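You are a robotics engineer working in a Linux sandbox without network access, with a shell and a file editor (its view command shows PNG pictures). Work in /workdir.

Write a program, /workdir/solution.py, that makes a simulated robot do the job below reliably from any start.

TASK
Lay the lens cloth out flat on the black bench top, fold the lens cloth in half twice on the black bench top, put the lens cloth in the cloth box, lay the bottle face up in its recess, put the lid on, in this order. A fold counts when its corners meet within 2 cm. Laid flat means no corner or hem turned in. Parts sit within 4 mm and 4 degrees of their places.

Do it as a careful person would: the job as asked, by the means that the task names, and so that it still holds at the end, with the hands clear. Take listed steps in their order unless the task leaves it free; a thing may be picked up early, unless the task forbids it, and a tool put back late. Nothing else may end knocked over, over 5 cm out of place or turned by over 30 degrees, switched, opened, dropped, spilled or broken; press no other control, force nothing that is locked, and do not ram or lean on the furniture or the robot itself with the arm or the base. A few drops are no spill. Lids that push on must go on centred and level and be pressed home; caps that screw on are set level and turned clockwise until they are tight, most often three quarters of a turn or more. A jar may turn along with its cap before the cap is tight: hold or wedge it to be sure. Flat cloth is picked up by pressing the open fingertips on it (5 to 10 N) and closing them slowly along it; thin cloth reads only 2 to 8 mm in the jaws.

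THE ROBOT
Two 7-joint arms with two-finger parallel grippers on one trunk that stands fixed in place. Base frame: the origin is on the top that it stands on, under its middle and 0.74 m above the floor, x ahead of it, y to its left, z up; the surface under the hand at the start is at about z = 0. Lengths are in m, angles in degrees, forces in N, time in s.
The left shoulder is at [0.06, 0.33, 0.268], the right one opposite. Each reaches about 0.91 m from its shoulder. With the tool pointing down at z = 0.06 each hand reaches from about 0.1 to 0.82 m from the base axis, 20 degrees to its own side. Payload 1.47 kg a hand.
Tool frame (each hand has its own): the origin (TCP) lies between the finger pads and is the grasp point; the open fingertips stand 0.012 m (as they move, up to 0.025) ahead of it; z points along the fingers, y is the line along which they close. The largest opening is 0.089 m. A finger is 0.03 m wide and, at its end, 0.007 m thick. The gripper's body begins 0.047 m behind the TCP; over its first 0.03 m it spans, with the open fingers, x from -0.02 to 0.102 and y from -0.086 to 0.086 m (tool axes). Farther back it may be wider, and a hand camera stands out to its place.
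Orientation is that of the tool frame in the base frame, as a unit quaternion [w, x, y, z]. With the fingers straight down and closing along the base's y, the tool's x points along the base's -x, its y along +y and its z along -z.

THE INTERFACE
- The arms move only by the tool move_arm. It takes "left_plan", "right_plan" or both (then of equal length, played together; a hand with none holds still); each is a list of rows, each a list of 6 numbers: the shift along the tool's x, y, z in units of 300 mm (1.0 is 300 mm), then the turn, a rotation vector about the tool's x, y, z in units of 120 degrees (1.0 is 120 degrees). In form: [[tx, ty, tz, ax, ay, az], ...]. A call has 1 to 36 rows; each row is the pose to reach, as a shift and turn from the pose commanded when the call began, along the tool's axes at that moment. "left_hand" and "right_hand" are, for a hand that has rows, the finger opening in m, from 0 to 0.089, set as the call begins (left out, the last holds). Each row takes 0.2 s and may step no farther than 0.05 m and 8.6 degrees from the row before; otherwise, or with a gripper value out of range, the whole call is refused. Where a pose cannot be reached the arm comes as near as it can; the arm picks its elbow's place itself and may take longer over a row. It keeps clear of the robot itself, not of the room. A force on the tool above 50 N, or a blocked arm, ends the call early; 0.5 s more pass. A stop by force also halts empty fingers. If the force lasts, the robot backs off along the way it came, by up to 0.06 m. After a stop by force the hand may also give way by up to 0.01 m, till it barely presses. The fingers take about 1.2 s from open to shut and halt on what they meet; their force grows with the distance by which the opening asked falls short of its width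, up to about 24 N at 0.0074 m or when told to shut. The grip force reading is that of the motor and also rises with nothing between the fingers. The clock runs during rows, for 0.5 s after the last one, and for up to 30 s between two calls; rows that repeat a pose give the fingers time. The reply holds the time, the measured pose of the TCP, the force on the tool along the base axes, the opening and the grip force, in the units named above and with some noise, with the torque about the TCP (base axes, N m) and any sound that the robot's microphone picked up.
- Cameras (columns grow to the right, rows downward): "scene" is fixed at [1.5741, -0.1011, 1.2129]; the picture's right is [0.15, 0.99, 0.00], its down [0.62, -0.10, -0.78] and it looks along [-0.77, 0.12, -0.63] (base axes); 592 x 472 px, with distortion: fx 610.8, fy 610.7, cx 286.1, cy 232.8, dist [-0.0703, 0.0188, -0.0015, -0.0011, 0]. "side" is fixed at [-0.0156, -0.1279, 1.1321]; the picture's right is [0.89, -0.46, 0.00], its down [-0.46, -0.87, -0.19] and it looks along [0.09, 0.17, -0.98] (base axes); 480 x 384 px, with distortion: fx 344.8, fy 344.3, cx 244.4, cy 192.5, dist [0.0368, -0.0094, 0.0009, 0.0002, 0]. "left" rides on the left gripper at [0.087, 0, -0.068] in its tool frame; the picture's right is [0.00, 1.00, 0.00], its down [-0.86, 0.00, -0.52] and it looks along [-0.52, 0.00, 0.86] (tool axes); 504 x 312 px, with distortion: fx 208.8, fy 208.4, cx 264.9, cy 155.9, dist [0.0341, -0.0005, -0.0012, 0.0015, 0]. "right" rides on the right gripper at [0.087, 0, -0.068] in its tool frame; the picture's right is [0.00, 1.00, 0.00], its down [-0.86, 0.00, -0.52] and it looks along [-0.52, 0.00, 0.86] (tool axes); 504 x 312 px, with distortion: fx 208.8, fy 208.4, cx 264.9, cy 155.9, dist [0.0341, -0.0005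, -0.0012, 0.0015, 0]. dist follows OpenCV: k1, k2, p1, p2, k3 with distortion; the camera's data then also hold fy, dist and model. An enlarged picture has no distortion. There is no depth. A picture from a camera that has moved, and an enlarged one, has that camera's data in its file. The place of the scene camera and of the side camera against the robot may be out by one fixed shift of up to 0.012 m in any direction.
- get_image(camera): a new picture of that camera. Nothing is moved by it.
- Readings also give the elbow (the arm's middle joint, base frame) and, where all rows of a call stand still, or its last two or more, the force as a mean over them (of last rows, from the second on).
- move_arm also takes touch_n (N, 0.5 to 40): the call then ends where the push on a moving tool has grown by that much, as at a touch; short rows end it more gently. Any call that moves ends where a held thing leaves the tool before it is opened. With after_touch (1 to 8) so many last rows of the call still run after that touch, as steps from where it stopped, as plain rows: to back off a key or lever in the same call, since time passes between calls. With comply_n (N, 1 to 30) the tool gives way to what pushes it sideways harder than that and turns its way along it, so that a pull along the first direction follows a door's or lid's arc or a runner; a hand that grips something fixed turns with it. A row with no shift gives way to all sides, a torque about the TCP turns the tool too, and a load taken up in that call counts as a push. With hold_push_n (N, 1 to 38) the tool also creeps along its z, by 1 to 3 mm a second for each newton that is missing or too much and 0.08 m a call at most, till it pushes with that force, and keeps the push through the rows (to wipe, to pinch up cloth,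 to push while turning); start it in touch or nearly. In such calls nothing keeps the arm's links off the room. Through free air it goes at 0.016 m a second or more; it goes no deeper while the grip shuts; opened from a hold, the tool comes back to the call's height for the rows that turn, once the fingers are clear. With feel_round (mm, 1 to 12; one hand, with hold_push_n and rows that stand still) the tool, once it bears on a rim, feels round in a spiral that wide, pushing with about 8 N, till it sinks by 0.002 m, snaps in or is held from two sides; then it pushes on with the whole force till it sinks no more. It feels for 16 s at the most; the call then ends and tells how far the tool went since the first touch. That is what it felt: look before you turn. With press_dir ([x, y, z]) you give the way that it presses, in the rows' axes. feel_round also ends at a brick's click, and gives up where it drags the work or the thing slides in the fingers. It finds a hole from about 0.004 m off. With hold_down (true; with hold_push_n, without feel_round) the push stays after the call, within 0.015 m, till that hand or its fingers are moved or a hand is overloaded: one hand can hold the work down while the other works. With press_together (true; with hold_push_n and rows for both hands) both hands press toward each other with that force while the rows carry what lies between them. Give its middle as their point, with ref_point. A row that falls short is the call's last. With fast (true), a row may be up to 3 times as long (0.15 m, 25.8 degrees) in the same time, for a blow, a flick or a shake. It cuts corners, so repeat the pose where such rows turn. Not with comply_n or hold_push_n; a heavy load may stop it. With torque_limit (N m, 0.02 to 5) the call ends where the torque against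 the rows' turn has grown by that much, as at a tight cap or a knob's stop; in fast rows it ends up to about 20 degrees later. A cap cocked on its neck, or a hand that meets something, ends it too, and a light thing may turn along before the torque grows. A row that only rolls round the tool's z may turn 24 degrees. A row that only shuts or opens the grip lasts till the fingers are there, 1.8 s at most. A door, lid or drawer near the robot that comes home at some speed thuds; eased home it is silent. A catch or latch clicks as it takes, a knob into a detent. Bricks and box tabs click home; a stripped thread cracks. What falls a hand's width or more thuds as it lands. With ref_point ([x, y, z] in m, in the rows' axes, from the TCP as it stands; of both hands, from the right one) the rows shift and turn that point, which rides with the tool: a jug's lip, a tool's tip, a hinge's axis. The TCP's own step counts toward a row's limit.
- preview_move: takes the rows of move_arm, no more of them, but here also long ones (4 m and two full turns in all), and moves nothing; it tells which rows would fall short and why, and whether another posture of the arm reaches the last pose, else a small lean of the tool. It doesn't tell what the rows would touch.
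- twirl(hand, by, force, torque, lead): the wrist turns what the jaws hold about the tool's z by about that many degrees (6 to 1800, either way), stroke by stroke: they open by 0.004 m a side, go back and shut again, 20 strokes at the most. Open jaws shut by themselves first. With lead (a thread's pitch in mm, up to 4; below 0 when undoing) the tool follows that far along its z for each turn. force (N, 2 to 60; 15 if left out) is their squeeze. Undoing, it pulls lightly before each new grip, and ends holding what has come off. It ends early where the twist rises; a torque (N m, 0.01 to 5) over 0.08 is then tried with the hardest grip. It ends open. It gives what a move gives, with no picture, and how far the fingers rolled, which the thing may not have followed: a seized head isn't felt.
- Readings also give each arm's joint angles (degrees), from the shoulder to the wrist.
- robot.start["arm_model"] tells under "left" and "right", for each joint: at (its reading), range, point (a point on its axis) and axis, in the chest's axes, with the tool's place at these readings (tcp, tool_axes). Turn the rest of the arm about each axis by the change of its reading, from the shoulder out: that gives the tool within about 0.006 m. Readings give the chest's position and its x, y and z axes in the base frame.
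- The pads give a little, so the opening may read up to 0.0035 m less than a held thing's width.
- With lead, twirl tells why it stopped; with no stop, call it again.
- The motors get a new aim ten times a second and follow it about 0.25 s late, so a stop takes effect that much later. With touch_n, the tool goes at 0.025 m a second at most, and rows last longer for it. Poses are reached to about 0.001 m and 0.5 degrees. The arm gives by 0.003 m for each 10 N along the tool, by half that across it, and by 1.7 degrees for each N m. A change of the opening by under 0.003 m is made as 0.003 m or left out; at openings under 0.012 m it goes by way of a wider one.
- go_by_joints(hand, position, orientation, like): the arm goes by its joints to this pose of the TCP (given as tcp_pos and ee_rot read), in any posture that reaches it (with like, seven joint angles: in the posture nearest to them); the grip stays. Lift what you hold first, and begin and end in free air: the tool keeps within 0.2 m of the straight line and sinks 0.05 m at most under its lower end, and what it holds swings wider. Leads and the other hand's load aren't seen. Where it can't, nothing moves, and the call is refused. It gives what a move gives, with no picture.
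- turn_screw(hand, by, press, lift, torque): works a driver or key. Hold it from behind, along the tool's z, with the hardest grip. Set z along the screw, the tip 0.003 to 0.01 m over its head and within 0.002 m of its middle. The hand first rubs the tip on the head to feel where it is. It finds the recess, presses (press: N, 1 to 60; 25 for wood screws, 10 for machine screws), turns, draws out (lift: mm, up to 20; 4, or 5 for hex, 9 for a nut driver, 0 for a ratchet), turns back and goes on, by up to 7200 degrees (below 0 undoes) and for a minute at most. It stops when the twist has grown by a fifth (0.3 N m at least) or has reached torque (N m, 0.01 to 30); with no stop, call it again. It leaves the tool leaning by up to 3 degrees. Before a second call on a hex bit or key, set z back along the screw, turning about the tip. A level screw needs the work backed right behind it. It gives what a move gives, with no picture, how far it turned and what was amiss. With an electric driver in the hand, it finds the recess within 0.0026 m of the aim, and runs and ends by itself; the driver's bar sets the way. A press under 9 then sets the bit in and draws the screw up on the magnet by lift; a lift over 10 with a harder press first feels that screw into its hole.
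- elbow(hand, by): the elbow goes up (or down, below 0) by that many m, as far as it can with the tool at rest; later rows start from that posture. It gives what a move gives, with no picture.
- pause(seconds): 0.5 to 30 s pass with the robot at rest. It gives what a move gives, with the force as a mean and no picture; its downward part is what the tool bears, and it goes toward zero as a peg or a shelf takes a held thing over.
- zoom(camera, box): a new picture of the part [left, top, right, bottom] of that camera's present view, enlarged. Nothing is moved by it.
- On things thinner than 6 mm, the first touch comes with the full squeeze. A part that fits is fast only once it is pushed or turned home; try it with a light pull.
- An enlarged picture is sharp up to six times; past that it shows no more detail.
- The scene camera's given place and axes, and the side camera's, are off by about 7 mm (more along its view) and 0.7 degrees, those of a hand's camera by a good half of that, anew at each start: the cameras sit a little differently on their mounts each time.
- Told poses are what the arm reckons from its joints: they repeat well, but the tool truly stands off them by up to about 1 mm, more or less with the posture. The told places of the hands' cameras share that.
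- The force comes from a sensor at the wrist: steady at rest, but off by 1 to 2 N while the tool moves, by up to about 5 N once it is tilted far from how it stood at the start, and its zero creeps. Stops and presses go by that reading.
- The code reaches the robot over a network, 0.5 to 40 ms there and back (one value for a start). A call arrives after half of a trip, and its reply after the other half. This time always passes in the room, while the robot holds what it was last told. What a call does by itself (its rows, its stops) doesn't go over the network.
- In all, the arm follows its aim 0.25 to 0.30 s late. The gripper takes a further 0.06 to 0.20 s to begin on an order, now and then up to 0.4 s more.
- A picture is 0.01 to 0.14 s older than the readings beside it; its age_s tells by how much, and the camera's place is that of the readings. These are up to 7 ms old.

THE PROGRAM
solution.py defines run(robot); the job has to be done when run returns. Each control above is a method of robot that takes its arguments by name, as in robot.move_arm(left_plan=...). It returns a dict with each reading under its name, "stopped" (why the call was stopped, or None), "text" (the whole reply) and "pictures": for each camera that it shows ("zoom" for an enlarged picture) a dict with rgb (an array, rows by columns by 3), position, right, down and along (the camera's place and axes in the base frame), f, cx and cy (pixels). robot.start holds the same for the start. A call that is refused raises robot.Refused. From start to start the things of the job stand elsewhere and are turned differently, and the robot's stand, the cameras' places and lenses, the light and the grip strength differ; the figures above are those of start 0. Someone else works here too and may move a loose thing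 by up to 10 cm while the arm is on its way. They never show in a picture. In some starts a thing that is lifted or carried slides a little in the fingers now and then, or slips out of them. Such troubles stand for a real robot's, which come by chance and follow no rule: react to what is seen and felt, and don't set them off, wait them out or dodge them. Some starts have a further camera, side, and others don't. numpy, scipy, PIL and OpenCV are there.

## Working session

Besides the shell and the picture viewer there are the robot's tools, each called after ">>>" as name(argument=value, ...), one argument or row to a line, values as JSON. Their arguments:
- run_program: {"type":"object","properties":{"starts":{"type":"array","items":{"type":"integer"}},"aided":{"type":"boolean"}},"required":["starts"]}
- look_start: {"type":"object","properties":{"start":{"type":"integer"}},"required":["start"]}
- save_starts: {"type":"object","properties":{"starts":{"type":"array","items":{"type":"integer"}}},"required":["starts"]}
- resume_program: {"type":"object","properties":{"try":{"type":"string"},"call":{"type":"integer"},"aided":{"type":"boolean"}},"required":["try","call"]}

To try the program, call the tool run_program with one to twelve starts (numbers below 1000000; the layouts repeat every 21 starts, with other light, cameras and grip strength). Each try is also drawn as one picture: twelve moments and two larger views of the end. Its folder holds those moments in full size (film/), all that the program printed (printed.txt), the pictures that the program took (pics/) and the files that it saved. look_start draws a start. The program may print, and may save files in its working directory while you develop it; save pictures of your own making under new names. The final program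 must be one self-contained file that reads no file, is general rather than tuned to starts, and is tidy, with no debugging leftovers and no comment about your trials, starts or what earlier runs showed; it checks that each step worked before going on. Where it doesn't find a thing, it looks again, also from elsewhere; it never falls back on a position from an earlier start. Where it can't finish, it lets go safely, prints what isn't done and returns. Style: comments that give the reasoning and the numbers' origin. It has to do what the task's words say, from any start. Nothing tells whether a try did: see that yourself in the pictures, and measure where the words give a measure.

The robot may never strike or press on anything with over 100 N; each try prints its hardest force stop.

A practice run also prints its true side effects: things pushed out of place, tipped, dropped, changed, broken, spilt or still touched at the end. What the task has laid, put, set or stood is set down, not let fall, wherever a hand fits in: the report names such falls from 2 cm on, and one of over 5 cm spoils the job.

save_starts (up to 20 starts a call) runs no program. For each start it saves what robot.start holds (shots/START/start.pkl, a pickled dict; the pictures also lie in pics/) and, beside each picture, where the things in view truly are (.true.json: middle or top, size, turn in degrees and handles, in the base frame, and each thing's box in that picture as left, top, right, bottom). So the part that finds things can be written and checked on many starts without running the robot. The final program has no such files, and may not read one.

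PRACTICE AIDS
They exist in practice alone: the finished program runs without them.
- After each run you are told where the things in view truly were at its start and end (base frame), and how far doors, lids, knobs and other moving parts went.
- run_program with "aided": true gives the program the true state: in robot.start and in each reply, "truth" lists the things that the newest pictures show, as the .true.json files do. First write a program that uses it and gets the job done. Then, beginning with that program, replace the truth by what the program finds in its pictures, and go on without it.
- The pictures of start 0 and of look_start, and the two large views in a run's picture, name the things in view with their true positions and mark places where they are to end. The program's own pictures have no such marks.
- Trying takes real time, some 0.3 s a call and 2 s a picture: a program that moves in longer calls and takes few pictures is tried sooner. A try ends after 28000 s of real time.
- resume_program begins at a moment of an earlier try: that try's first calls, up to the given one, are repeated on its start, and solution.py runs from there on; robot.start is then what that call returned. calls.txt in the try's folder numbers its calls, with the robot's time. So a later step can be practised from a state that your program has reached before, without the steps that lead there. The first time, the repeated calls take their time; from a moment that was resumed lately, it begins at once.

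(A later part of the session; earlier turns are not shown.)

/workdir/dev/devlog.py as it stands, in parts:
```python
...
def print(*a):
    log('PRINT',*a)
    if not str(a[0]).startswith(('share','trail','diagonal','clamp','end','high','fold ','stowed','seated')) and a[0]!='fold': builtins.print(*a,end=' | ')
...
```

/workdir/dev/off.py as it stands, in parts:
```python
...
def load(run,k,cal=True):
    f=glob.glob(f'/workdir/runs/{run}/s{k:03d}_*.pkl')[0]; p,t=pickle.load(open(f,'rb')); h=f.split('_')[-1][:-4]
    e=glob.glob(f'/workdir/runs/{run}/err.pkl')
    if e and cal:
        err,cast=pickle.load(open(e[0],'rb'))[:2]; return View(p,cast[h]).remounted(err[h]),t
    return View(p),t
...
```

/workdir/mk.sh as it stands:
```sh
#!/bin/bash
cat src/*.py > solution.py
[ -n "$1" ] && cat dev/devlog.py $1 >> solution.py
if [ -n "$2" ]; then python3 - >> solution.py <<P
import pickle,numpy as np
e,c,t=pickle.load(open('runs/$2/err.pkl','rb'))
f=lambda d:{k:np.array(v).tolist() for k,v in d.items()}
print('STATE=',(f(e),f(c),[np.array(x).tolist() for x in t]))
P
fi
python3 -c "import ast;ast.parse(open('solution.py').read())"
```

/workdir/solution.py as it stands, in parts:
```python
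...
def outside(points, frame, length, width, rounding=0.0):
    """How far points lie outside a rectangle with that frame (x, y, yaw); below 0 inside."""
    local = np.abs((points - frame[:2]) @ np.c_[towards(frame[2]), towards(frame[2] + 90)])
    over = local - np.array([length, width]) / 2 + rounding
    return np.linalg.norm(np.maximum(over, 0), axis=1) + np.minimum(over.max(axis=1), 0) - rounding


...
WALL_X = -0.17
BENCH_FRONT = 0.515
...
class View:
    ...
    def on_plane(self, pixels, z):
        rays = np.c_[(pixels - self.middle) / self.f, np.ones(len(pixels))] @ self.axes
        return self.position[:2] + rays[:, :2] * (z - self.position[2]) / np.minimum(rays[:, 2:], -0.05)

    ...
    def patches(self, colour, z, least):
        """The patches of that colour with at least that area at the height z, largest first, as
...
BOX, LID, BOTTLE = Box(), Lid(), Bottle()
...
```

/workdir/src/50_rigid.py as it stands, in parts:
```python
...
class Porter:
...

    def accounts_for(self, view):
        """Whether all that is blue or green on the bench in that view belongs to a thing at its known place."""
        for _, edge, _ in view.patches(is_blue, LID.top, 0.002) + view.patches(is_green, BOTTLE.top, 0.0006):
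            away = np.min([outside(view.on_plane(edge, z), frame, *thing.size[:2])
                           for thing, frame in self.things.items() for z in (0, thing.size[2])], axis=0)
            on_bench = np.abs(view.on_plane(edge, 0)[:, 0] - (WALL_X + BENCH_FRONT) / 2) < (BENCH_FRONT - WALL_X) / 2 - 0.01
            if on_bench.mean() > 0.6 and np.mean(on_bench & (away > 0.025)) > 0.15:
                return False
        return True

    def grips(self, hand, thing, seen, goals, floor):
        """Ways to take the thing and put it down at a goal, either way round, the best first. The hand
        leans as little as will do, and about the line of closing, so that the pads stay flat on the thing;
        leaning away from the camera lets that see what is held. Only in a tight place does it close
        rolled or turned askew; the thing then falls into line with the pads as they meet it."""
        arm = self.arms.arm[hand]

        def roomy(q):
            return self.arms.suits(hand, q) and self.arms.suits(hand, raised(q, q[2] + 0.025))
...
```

```bash
cd /workdir && cat src/70_fold.py src/80_run.py; cat dev/devlog.py dev/full.py; cat dev/t34.py dev/t32.py dev/t30.py
```

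```text
# ------------------------------------------------------------------ folding
HALF = CLOTH / 2
BOX_FLOOR = 0.004
OVERHANG = 0.032     # so much of the folded cloth juts over the bench's edge to be taken by its faces
ASKEW = 55           # the fingers come at a corner by so many degrees from the side: only so can they lie level
BITE = OVERHANG - 0.004
INSET = {"left": 0.016, "right": 0.025}  # how far from the cloth's side the fingertips reach in


def clamp_pose(hand, point, slope, yaw=0.0, opening=0.0):
    """The pose of a hand that holds a front corner of the cloth, which rises into the jaws by slope
    degrees. The point is that corner of the lower fingertip which lies deepest under the cloth."""
    side = SIDE[hand]
    upright = rotation(pose((0, 0), 0, side * (ASKEW - 90), 90 * towards(side * ASKEW)))
    rot = Rot.from_euler("yz", [-slope, yaw], degrees=True) * upright
    length = TIPS_DOWN - 0.055 + np.sqrt(0.055 ** 2 - (opening / 2 - 0.0085) ** 2)  # the fingers swing on links
    return pose_of(point - rot.apply([-0.015, -side * opening / 2, length]), rot)


class Folder(Job):
    """A pinch from above gets the top layer only. So once the cloth is folded, it is slid over the
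    bench's edge, and all layers are clamped there by their faces."""

    def at_edge(self, hand, y, stops, opening, **options):
        """Moves the lower fingertip through these stops (beyond the bench's edge, above its top)."""
        way = [clamp_pose(hand, np.array([BENCH_FRONT + out, y, z]), 10, 0, opening) for out, z in stops]
        if dist(self.arms.at(hand)[:3], way[0][:3]) > 0.12:
            self.arms.hop(hand, self.arms.arm[hand].eased(raised(way[0], 0.11)))
        self.arms.move({hand: way}, grip=opening, exact=True, **options)

    def shelf(self, y):
        """Sets the left hand's lower finger before the edge, so that the loose corners slide on to it and do not droop."""
        self.at_edge("left", y, [(0.02, 0.03)], 0.04, rest=3)
        self.at_edge("left", y, [(0.015, -0.005), (0.003, -0.005)], 0.04, step=0.02)

    def scoop(self, hand, y):
        """Brings the lower finger up under the drooping edge of the cloth."""
        self.at_edge(hand, y, [(0.045, 0.02)], 0.07, rest=2)
        self.at_edge(hand, y, [(0.045, -0.04), (0.005, -0.04)], 0.07, step=0.025)
        self.at_edge(hand, y, [(0.005, -0.028), (0.012, -0.012), (0.012, 0.002), (0.004, 0.002)], 0.07, step=0.01)

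    def clamp(self, hand, y, layers):
        """Closes the upper finger down on the lower one, in steps, so that the lower one stays put.
        If it misses a layer, the cloth is scooped up again."""
        for attempt in range(3):
            if attempt:
                self.at_edge(hand, y, [(0.004, 0.002)], 0.04)
                self.at_edge(hand, y, [(0.045, 0.002)], 0.04, step=0.015)
                self.scoop(hand, y)
            for opening in (0.055, 0.04, 0.03, 0.016, 0.0):
                if opening < self.arms.opening(hand) + 0.002:
                    self.at_edge(hand, y, [(0.004, 0.002)], opening, rest=1 if opening else 3)
            print("clamp", hand, self.arms.opening(hand))
            # one layer reads 1.7 mm, and each further one 0.9 mm more; far more is a bunch
            if self.arms.rehearsing or layers - 0.5 < (self.arms.opening(hand) - 0.0008) / 0.0009 < layers + 4:
                return
        raise Trouble("not all layers are in the fingers")

    def unclamp(self, hands, outward):
        arms = self.arms
        arms.grip(hands, 0.016)
        arms.move({h: [shifted(raised(arms.at(h), arms.at(h)[2] + up), out * outward) for out, up in ((0.035, 0.02), (0.035, 0.08))]
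                   for h in hands}, step=0.015)

    def first_fold(self, frame):
        """Pinches both ends of the middle line and lifts it, so that the halves hang side by side with
        their hems level, and lays them down together."""
        arms = self.arms
        line = wrap(frame[2], 90)
        spots = {h: (frame[:2] + (HALF - 0.02) * SIDE[h] * towards(line), line) for h in HANDS}
        self.park()
        for h in ("right", "left"):
            arms.hop(h, raised(arms.grasp_pose(h, *spots[h]), 0.12))
        if not self.pinch(spots, 0.04):
            raise Slip("the cloth could not be pinched")
        half = dist(arms.at("left")[:2], arms.at("right")[:2]) / 2

        def pair(along, z):
            return {h: pose((BENCH_FRONT - 0.012 - HALF + half * SIDE[h], self.lane - along), z) for h in HANDS}

        arms.rise(HANDS, HALF + 0.04, step=0.02)
        arms.move(pair(-HALF / 2 - 0.05, HALF + 0.03), step=0.02, rest=3)
        course = [(-HALF / 2 - 0.015, HALF - 0.01), (HALF / 2 - 0.075, 0.05), (HALF / 2 - 0.015, 0.034)]
        arms.move({h: [pair(along, z)[h] for along, z in course] for h in HANDS}, step=0.025)
        arms.grip(HANDS, 0.014)  # opened wider, the inner fingers would push the top layer along
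        arms.move({h: [pair(HALF / 2 - 0.005, z)[h] for z in (0.06, 0.14)] for h in HANDS}, step=0.02)

    def second_fold(self, frame):
        """Clamps the front end, trails the cloth on to the bench so that its other end lies at the front,
        and lays the held end on that."""
        arms = self.arms
        hems, _, _, crease = corners_of(np.r_[frame[:2], wrap(frame[2], 180)], CLOTH, HALF)
        lane = hems[1] - HALF / 2
        self.park()
        self.shelf(hems[1] - INSET["left"])
        # pressed next to the crease, both layers move as one
        self.press("right", pose(crease + [-0.045, 0.042], 0), 0.06, 4)
        arms.move({"right": shifted(arms.at("right"), [BENCH_FRONT + OVERHANG - hems[0], 0])}, step=0.005, exact=True, hold_push_n=4)
        arms.rise(["right"], 0.12)
        self.clamp("left", hems[1] - INSET["left"], 2)
        self.scoop("right", hems[1] - HALF + INSET["right"])
        self.clamp("right", hems[1] - HALF + INSET["right"], 2)

        def go(*stops, y=lane, yaw=0.0, **options):
            arms.move({h: [clamp_pose(h, np.r_[(x, y) + (HALF / 2 - INSET[h]) * towards(yaw + 90 * SIDE[h]), z], slope, yaw)
                           for x, z, slope in stops] for h in HANDS}, exact=True, **options)

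        edge, hang = BENCH_FRONT, CLOTH - BITE
        go((edge - 0.005, 0.04, 35), (edge - 0.03, 0.1, 60), (edge - 0.05, 0.18, 80), (edge - 0.03, hang + 0.03, 90), step=0.025)
        go((edge + 0.02, hang + 0.02, 90), step=0.015, rest=2)
        go((edge + 0.02, hang - 0.02, 90), (edge - 0.10, 0.19, 90), (edge - 0.196, 0.16, 80), step=0.025, rest=1)
        points = Outline(self.eyes.snap("right", np.array([edge - 0.07, lane, 0]), 0.12)).points
        end = points[(np.abs(points[:, 1] - lane) < 0.055) & (points[:, 0] > points[:, 0].max() - 0.03)]
        slope, x = np.polyfit(end[:, 1] - lane, end[:, 0], 1)
        sides = points[np.abs(points[:, 0] - x + 0.04) < 0.01, 1]
        y, yaw = (sides.min() + sides.max()) / 2, -np.degrees(np.arctan(slope))
        print("end", np.array([x, y, yaw, np.ptp(sides)]))
        go((x - 0.13, 0.125, 80), (x - 0.055, 0.05, 50), (x - BITE - 0.001, 0.02, 40), y=y + 0.0035, yaw=yaw, step=0.02)
        self.unclamp(HANDS, towards(yaw))

    def stow(self, frame):
        """Clamps the four loose corners, so that the folded cloth hangs by its diagonal, and trails it into the box."""
        arms = self.arms
        box = self.porter.locate(BOX, "left").frame
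        self.park()
        y = max(corners_of(frame, HALF, HALF), key=sum)[1]
        self.shelf(y - INSET["left"])
        # Folded twice it is stiff enough to be pushed by its back, which keeps the layers together.
        q = pose((frame[0] - HALF / 2 - 0.035, frame[1]), 0.04, 0)
        arms.hop("right", raised(q, 0.12))
        arms.move({"right": raised(q, 0.03)}, grip=0.08, rest=2)
        arms.move({"right": raised(q, 0.005)}, exact=True, touch_n=3)
        q = raised(arms.at("right"), arms.at("right")[2] + 0.001)
        arms.move({"right": [q, np.r_[BENCH_FRONT + OVERHANG - HALF - 0.005, q[1:]]]}, step=0.008, exact=True)
        self.clamp("left", y - INSET["left"], 4)
        back = shifted(arms.at("right"), [-0.01, 0])
        arms.move({"right": [back, raised(back, 0.12)]})
        arms.park("right")
        corner, diagonal = np.array([BENCH_FRONT + OVERHANG, y]), HALF * np.sqrt(2)
        hang = diagonal - 0.03
        middle, way = box[:2] + COMPARTMENT * towards(box[2]) - 0.007 * towards(box[2] + 90), box[2] + 45

        def over(along, z, tilt=0.0):
            return tip_pose(middle + along * towards(way), z + BOX_FLOOR, way - 90, tilt * towards(way))

        arms.move({"left": [tip_pose(corner - back * towards(45), z, ASKEW - 90, tilt * towards(ASKEW))
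                            for back, z, tilt in ((0.04, 0.04, 55), (0.09, 0.12, 20), (0.14, hang + 0.02, 0), (0.14, hang + 0.08, 0))]}, step=0.02)
        arms.move({"left": over(-0.06, hang + 0.08)}, step=0.02, rest=2)
        with arms.working_on(BOX):
            arms.move({"left": over(-0.115, hang + 0.015)}, step=0.015, rest=1)
            arms.move({"left": [over(-0.10, hang - 0.01), over(0.03, 0.06, 15), over(diagonal / 2 - 0.04, 0.025, 20)]}, step=0.015)
            arms.grip(["left"], 0.016)
            arms.move({"left": [over(diagonal / 2 - 0.03, z, 20) for z in (0.06, 0.12)]}, step=0.015)

    def check_fold(self, outline, length, width):
        """The frame of a well folded cloth of that size. Layers that miss each other make the outline
        too large, and corners that are turned in leave a gap."""
        fit = outline.fit(length, width)
        print("fold", fit.frame, round(fit.stray, 4), (fit.gaps * 1000).round(), (fit.excess * 1000).round())
        if fit.stray > 0.02 or fit.gaps.max() > 0.03 or np.abs(fit.excess).max() > 0.03:
            raise Trouble("the fold is not neat")
        return fit.frame

    def see_fold(self, length):
        return self.check_fold(self.see_cloth(np.array([BENCH_FRONT - 0.015 - length / 2, self.lane]), 0.42), length, HALF)

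    def see_stowed(self):
        box = self.porter.locate(BOX, "left").frame
        middle = box[:2] + COMPARTMENT * towards(box[2])
        frame = self.check_fold(Outline(self.eyes.look("left", middle, 0.36, 0.16, box[2]), BOX_FLOOR + 0.006), HALF, HALF)
        print("stowed", frame[:2] - middle)
        if dist(frame[:2], middle) > 0.03:
            raise Trouble("the cloth is not in its compartment")

    def pack_cloth(self):
        for _ in range(4):
            frame = self.flatten()
            try:
                self.first_fold(frame)
                self.second_fold(self.see_fold(CLOTH))
                self.stow(self.see_fold(HALF))
                return self.see_stowed()
            except Trouble as trouble:
                print(f"folding the cloth: {trouble}")
                self.recover()
        raise Trouble("the cloth would not fold")

    def pack_bottle(self):
        self.porter.install(BOTTLE, self.place)
        del self.things[BOTTLE]

    def close_box(self):
        self.porter.install(LID, self.place - [0, 0.02])


def run(robot):
    job = Folder(robot)
    steps = [("finding the things", job.survey), ("making room", job.make_room),
             ("laying out, folding and packing the cloth", job.pack_cloth),
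             ("packing the bottle", job.pack_bottle), ("putting the lid on", job.close_box)]
    for done, (_, step) in enumerate(steps):
        try:
            step()
        except (Trouble, robot.Refused) as trouble:
            print(f"Stopped, as {trouble}. Not done: {'; '.join(name for name, _ in steps[done:])}.")
            break
    job.recover()
# ---- development only
import time, pickle, builtins
np.set_printoptions(precision=3, suppress=True, linewidth=200)
_log=open('log.txt','w',buffering=1)
def log(*a): builtins.print(*a,file=_log)
CAP=1e9
class Spy:
    def __init__(s,robot):
        s._r=robot; s.start=dict(robot.start); s.Refused=robot.Refused; s.t0=time.time(); s.n=0; s.truth={}; s.k=0; s.t=0
        if 'arm_model' not in s.start:
            s.start['arm_model']=ARM_MODEL
        s._truth(s.start)
    def _truth(s,r):
        for t in r.get('truth') or []:
            if 'centre' in t: s.truth[t['name']]=t
    def __getattr__(s,name):
        def call(**kw):
            if s.t>CAP: raise SystemError('cap')
            r=getattr(s._r,name)(**kw); s.n+=1; s._truth(r); s.t=r.get('time',s.t)
            hs=[h for h in HANDS if h+'_plan' in kw or kw.get('hand')==h]
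            log('[#%d %.0fs real %.0f] %s'%(s.n,s.t,time.time()-s.t0,name),{k:(len(v) if k.endswith('plan') else v) for k,v in kw.items() if k not in('position','orientation','like','hand')})
            if name!='preview_move':
              for h in hs:
                w,x,y,z=r[h+'_ee_rot']
                log('    ',h,pose_of(r[h+'_tcp_pos'],Rot.from_quat([x,y,z,w])),'F',r[h+'_force'],'w',r[h+'_gripper_width'],r[h+'_grip_force'],'j',[int(x) for x in r[h+'_joint angles']])
            extra=[l for l in r['text'].split('\n') if not l.startswith(('time:','left_','right_','chest','left joints allow','right joints allow','stops so far','hardest press'))]
            if extra and hs: log('   !!',extra)
            if name=='zoom': s.keep(kw['camera'],r['pictures']['zoom'])
            return r
        return call
    def cloth(s):
        t=s.truth.get('lens cloth')
        if t: log('   cloth',t['own_corners'],t['lies_open'],'top',t['top_z'])
        return t
    def keep(s,name,pic,marks=(),z=0.):
        t=s.cloth(); im=pic['rgb'].copy()
        if t:
            for i,u in enumerate(project(pic,t['own_corners'])):
                if np.abs(u).max()<3000:
                    cv2.putText(im,str(i),(int(u[0])+3,int(u[1])),0,0.6,(255,0,0),2); cv2.circle(im,(int(u[0]),int(u[1])),2,(255,0,0),-1)
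        for m in marks:
            u=project(pic,[m[0],m[1],z]); cv2.circle(im,(int(u[0]),int(u[1])),5,(0,0,255),2)
        s.k=s.n
        cv2.imwrite('s%03d_%s.png'%(s.k,name),im[:,:,::-1])
        pickle.dump((pic,dict(s.truth)),open('s%03d_%s.pkl'%(s.k,name),'wb'))
ARM_MODEL= {'left': {'at': [69.17, -42.2, -40.83, 129.87, -26.18, 85.11, -141.07], 'range': [[-175.0, 175.0], [-116.0, 118.0], [-175.0, 175.0], [-3.0, 181.0], [-175.0, 175.0], [-95.0, 178.0], [-175.0, 175.0]], 'point': [[0.06, 0.33, 0.0], [0.06, 0.33, 0.0], [-0.01, 0.514, 0.2171], [0.0326, 0.4987, 0.2438], [0.3241, 0.3071, 0.284], [0.3241, 0.3071, 0.284], [0.3833, 0.2593, 0.1871]], 'axis': [[0.0, 0.0, -1.0], [0.9347, 0.3555, 0.0], [0.2388, -0.6278, -0.7408], [0.535, 0.7217, -0.4392], [-0.7751, 0.6262, 0.0848], [0.6285, 0.7778, 0.0004], [-0.0006, -0.0001, 1.0]], 'slides': [False, False, False, False, False, False, False], 'tcp': [0.3833, 0.2593, 0.0373], 'tool_axes': [[-1.0, 0.0002, -0.0006], [0.0002, 1.0, 0.0001], [0.0006, 0.0001, -1.0]]}, 'right': {'at': [50.14, -17.7, -12.27, 114.66, -3.75, 82.61, -141.08], 'range': [[-175.0, 175.0], [-116.0, 118.0], [-175.0, 175.0], [-3.0, 181.0], [-175.0, 175.0], [-95.0, 178.0], [-175.0, 175.0]], 'point': [[0.06, -0.33, 0.0], [0.06, -0.33, 0.0], [0.0029, -0.3984, 0.2792], [0.0428, -0.368, 0.2948], [0.318, -0.1524, 0.3278], [0.318, -0.1524, 0.3278], [0.3772, -0.1046, 0.2308]], 'axis': [[0.0, 0.0, 1.0], [-0.7676, 0.641, 0.0], [-0.1948, -0.2333, 0.9527], [-0.6202, 0.7817, 0.0646], [0.7718, 0.6229, -0.1276], [-0.6281, 0.7781, -0.0003], [0.001, 0.0004, -1.0]], 'slides': [False, False, False, False, False, False, False], 'tcp': [0.3774, -0.1045, 0.081], 'tool_axes': [[-1.0, 0.0002, -0.001], [0.0002, 1.0, 0.0004], [0.001, 0.0004, -1.0]]}}

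def project(pic,X):
    d=(np.asarray(X,float)-pic['position'])@np.array([pic['right'],pic['down'],pic['along']]).T
    z=np.maximum(d[...,2],1e-6)
    return np.stack([pic['cx']+pic['f']*d[...,0]/z,pic['cy']+pic['f']*d[...,1]/z],-1)
def run(robot):
    try: main(Spy(robot))
    except Exception as e:
        import traceback; log(traceback.format_exc()); builtins.print('EXC',repr(e)[:100])
def print(*a):
    log('PRINT',*a)
    if not str(a[0]).startswith(('share','trail','diagonal','clamp','end','high','fold ','stowed','seated')) and a[0]!='fold': builtins.print(*a,end=' | ')
def save(J): pickle.dump((J.eyes.error,J.eyes.cast,(J.things[BOX],J.things[LID],J.things[BOTTLE],J.place)),open('err.pkl','wb'))
def resume(r):
    J=Folder(r); e,c,t=STATE
    J.eyes.error={k:np.array(v) for k,v in e.items()}; J.eyes.cast={k:np.array(v) for k,v in c.items()}
    J.things[BOX],J.things[LID],J.things[BOTTLE],J.place=[np.array(x) for x in t]; save(J)
    return J
def watch(J,names):
    r=J.arms.robot
    for n in names:
        def w(n=n,f=getattr(J,n)):
            def g(*a,**k):
                if not J.arms.rehearsing: log('BEGIN',n,r.n); builtins.print('%s#%d'%(n,r.n),end=' ')
                return f(*a,**k)
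            return g
        setattr(J,n,w())
    f0=J.see_cloth
    def see(*a,**k):
        o=f0(*a,**k); t=r.truth.get('lens cloth')
        if t: log('STATE',r.n,t['lies_open'])
        return o
    J.see_cloth=see
def TC(r): return np.array(r.truth['lens cloth']['own_corners'])
def side(r,p,rad=0.14,tag=None):
    pic=r.start['pictures']['scene'] if 'scene' in r.start['pictures'] else r.get_image(camera='scene')['pictures']['scene']
    u=project(pic,p); d=pic['f']*rad/dist(pic['position'],p)
    r.zoom(camera='scene',box=[int(u[0]-d),int(u[1]-d),int(u[0]+d),int(u[1]+d)])
def stack(r,tag):
    c=TC(r); print(tag,'#%d'%r.n,(c*1000).round().astype(int).tolist(),'top',r.truth['lens cloth']['top_z'])
CAP=1050
def instrument(J):
    r=J.arms.robot
    watch(J,['unfurl','spread','smooth','draw','take_stock','first_fold','second_fold','stow','pack_bottle','close_box'])
    f0=J.check_fold
    def chk(*a):
        if 'lens cloth' in r.truth:
            c=TC(r); D=np.linalg.norm(c[:,None]-c[None],axis=2)
            m=np.sort(D,axis=1)[:,1].max() if a[1]>0.2 else D.max()
            print('TRUE miss %.3f'%m); log(c)
        return f0(*a)
    J.check_fold=chk
def main(r):
    J=Folder(r); J.survey(); instrument(J)
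    J.make_room(); save(J)
    J.pack_cloth(); J.pack_bottle(); J.close_box(); J.recover()
    print('DONE',r.n,r.t)
exec(open('/workdir/dev/off.py').read())
import re
# per own corner: place, outline gap / true inward shortfall / height, after each action
for run in sys.argv[1:]:
    L=open(f'runs/{run}/log.txt').read().split('\n'); act=[]; print(run)
    for l in L:
        if l.startswith('BEGIN'): act.append(l.split()[1][:6])
        if l.startswith('PRINT way'): act.append('w'+'/'.join(l.split()[2:4]))
        if l.startswith('STATE'):
            k,op=int(l.split()[1]),float(l.split()[2])
            if op>0.75:
                v,t=load(run,k); o=Outline(v); f=o.fit(CLOTH,CLOTH); c=np.array(t['lens cloth']['own_corners']); cells=[]
                for i,p in enumerate(c):
                    j=np.argmin(np.linalg.norm(f.corners-p[:2],axis=1)); K=f.corners[j]; u=unit(f.frame[:2]-K)
                    nm='NF'[int(K[0]>f.frame[0])]+'RL'[int(K[1]>f.frame[1])]
                    cells.append((nm+'  v' if p[2]<-0.003 else '%s %2d/%2d/%2d'%(nm,f.gaps[j]*1e3,(p[:2]-K)@u*1e3,p[2]*1e3)).ljust(12))
                print('%4d'%k,' '.join(cells),' '.join(a for a in act if a!='spread'))
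            act=[] if op>0.75 else act[-2:]
exec(open('/workdir/dev/off.py').read())
import re
for run in sys.argv[1:]:
    L=open(f'runs/{run}/log.txt').read().split('\n'); st=[int(l.split()[1]) for l in L if l.startswith('STATE')]
    for l in L:
        if l.startswith('BEGIN first_fold'):
            k=int(l.split()[2]); ks=[x for x in st if x>=k][:3]
            for i,kk in enumerate(ks):
                v,t=load(run,kk); c=np.array(t['lens cloth']['own_corners'])
                if i==0: o=sorted(range(4),key=lambda j:(c[j,0]<c[:,0].mean(),c[j,1]<c[:,1].mean())); ref=c[o].mean(axis=0)*[1,1,0]
                print(run,kk,'FL FR NL NR' if i==0 else '           ',((c[o]-(ref if i==0 else c[o[1]]*[1,1,0]))*1000).round().astype(int).tolist())
import re,sys
for s in sys.argv[2:]:
    print('==',s); out=[]
    for l in open(f'runs/{sys.argv[1]}_start{s}/log.txt'):
        if l.startswith('STATE'): out.append('\n#%s %s'%tuple(l.split()[1:3]))
        elif l.startswith('PRINT share'):
            v=re.findall(r'-?\d+\.?\d*',l); out.append('s%s str%d g%s e%s'%(v[0],float(v[1])*1e3,','.join(x.rstrip('.') for x in v[2:6]),','.join(x.rstrip('.') for x in v[6:])) if float(v[0])>0.75 else 's'+v[0])
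        elif l.startswith('BEGIN'): out.append(l.split()[1])
        elif l.startswith('PRINT'): out.append(re.sub(r'\s+',' ',l[6:70]))
    print(' '.join(out))
```

```bash
cd /workdir && cat dev/off.py; ls runs | tail -30; python3 - <<'P'
import pickle,glob
f=sorted(glob.glob('runs/060_start51/s*.pkl'))
T={}
for x in f[:12]:
    p,t=pickle.load(open(x,'rb')); T.update(t)
for k,v in T.items(): print(k,v.get('centre'),v.get('size'))
P
```

```text
import pickle,numpy as np,glob,json,sys
for f in sorted(glob.glob('/workdir/src/*.py')): exec(open(f).read())
np.set_printoptions(precision=4,suppress=True,linewidth=200)
def load(run,k,cal=True):
    f=glob.glob(f'/workdir/runs/{run}/s{k:03d}_*.pkl')[0]; p,t=pickle.load(open(f,'rb')); h=f.split('_')[-1][:-4]
    e=glob.glob(f'/workdir/runs/{run}/err.pkl')
    if e and cal:
        err,cast=pickle.load(open(e[0],'rb'))[:2]; return View(p,cast[h]).remounted(err[h]),t
    return View(p),t
def ortho(v,F,a,b,z,res=0.00025,grid=0.01):
    al=np.arange(a[0],a[1],res); ac=np.arange(b[0],b[1],res)
    im=np.ascontiguousarray(np.clip(np.moveaxis(v.sample(np.array(F,float),al,ac,z),0,2),0,255).astype(np.uint8))
    for x in np.arange(np.ceil(a[0]/grid),a[1]/grid-.01):
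        r=int(round((x*grid-a[0])/res)); im[r,::6]=(255,0,0); cv2.putText(im,'%d'%(x*grid*1000),(2,r),0,0.35,(255,255,0))
    for y in np.arange(np.ceil(b[0]/grid),b[1]/grid-.01):
        c=int(round((y*grid-b[0])/res)); im[::6,c]=(255,0,0); cv2.putText(im,'%d'%(y*grid*1000),(c,12),0,0.35,(255,255,0))
    return im
050_start2
051_start13
052_start21
052_start23
052_start24
052_start25
052_start26
052_start30
052_start34
052_start39
053_start21
054_start21
055_start21
056_start2
057_start2
058_start2
059_start2
060_start42
060_start43
060_start44
060_start45
060_start46
060_start47
060_start48
060_start49
060_start50
060_start51
060_start52
060_start53
061_start21
lens cloth [0.243, -0.029, 0.022] None
cleaner bottle [0.175, -0.522, 0.014] [0.108, 0.034, 0.028]
box lid [0.367, -0.333, 0.019] [0.214, 0.284, 0.038]
red tape gun [0.302, -0.943, 0.029] [0.307, 0.125, 0.058]
cloth box [0.305, 0.28, 0.025] [0.21, 0.28, 0.05]
yellow test lead [0.373, 0.686, 0.003] None
yellow lead plug [0.253, 0.708, 0.006] [0.012, 0.012, 0.046]
white lead plug [0.253, 0.774, 0.006] [0.012, 0.012, 0.046]
```

```bash
cd /workdir && python3 - <<'P'
import re
p='src/50_rigid.py'; s=open(p).read()
old=s[s.index('    def accounts_for'):s.index('    def grips')]
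new='''    def accounts_for(self, view):
        """Whether all that is blue or green in the working area belongs to a thing at its known place.
        Left of the box lie other people's things."""
        low, high = (WALL_X + 0.01, self.things[BOX][1] - 0.95), (BENCH_FRONT - 0.01, self.things[BOX][1] + 0.22)
        for _, edge, _ in view.patches(is_blue, LID.top, 0.002) + view.patches(is_green, BOTTLE.top, 0.0006):
            away = np.min([outside(view.on_plane(edge, z), frame, *thing.size[:2])
                           for thing, frame in self.things.items() for z in (0, thing.size[2])], axis=0)
            inside = ((view.on_plane(edge, 0) > low) & (view.on_plane(edge, 0) < high)).all(axis=1)
            if inside.mean() > 0.6 and np.mean(inside & (away > 0.025)) > 0.15:
                return False
        return True

'''
open(p,'w').write(s.replace(old,new))
p='dev/full.py'; s=open(p).read()
s=s.replace("CAP=1050","CAP=1300").replace("'smooth',","'tend','knead','tease',")
open(p,'w').write(s)
p='dev/devlog.py'; s=open(p).read()
s=s.replace("('share','trail',","('corner','share','trail',")
open(p,'w').write(s)
P
./mk.sh dev/full.py && python3 -c "
import solution" && cat dev/t18.py
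```

```text
exec(open('/workdir/dev/fake.py').read())
import time,traceback
for yb in (-0.17,-0.07,0.03,0.18):
    J=Job(Fake(verbose=False)); J.park(); J.things.update({BOX:np.array([0.305,yb+0.35,0])}); J.place=np.array([0.3475,min(0.04,yb+0.35-0.3025)])
    J.things[LID]=np.array([0.385,min(J.place[1]-0.345,J.lane-0.287),0]); A=J.arms; A.rehearsing=True; now=A.now
    K=corners_of(np.r_[J.place,0],CLOTH,CLOTH); T=[Tip(k,bearing(J.place-k),90) for k in K]; N=['FL','NL','NR','FR']
    def tr(tag,f,*a):
        A.now=now; t0=time.time()
        try: f(*a)
        except Trouble as t: print(yb,tag,t,[(x.name) for x in traceback.extract_tb(t.__traceback__)][1:4],traceback.extract_tb(t.__traceback__)[1].line[:60])
    for l,r,way in ((0,3,1),(1,2,-1),(0,1,-1),(2,3,-1),(1,0,1),(3,2,1)):
        tr((N[l],N[r],way,[J.pinchable(h,T[i].xy+0.02*towards(T[i].inward)) for h,i in zip(HANDS,(l,r))]),J.spread,dict(left=T[l],right=T[r]),way)
    for i,out in ((0,0),(3,0),(1,0),(2,0),(1,OUT),(2,OUT)):
        tr(('splay',N[i],out),J.splay,'left' if i<2 else 'right',K[i]+[out,0],T[i].inward)
    tr('slide',J.slide,'left' if J.place[1]<0 else 'right',J.place+[OUT-0.1075,0],np.array([-OUT,0]))
```

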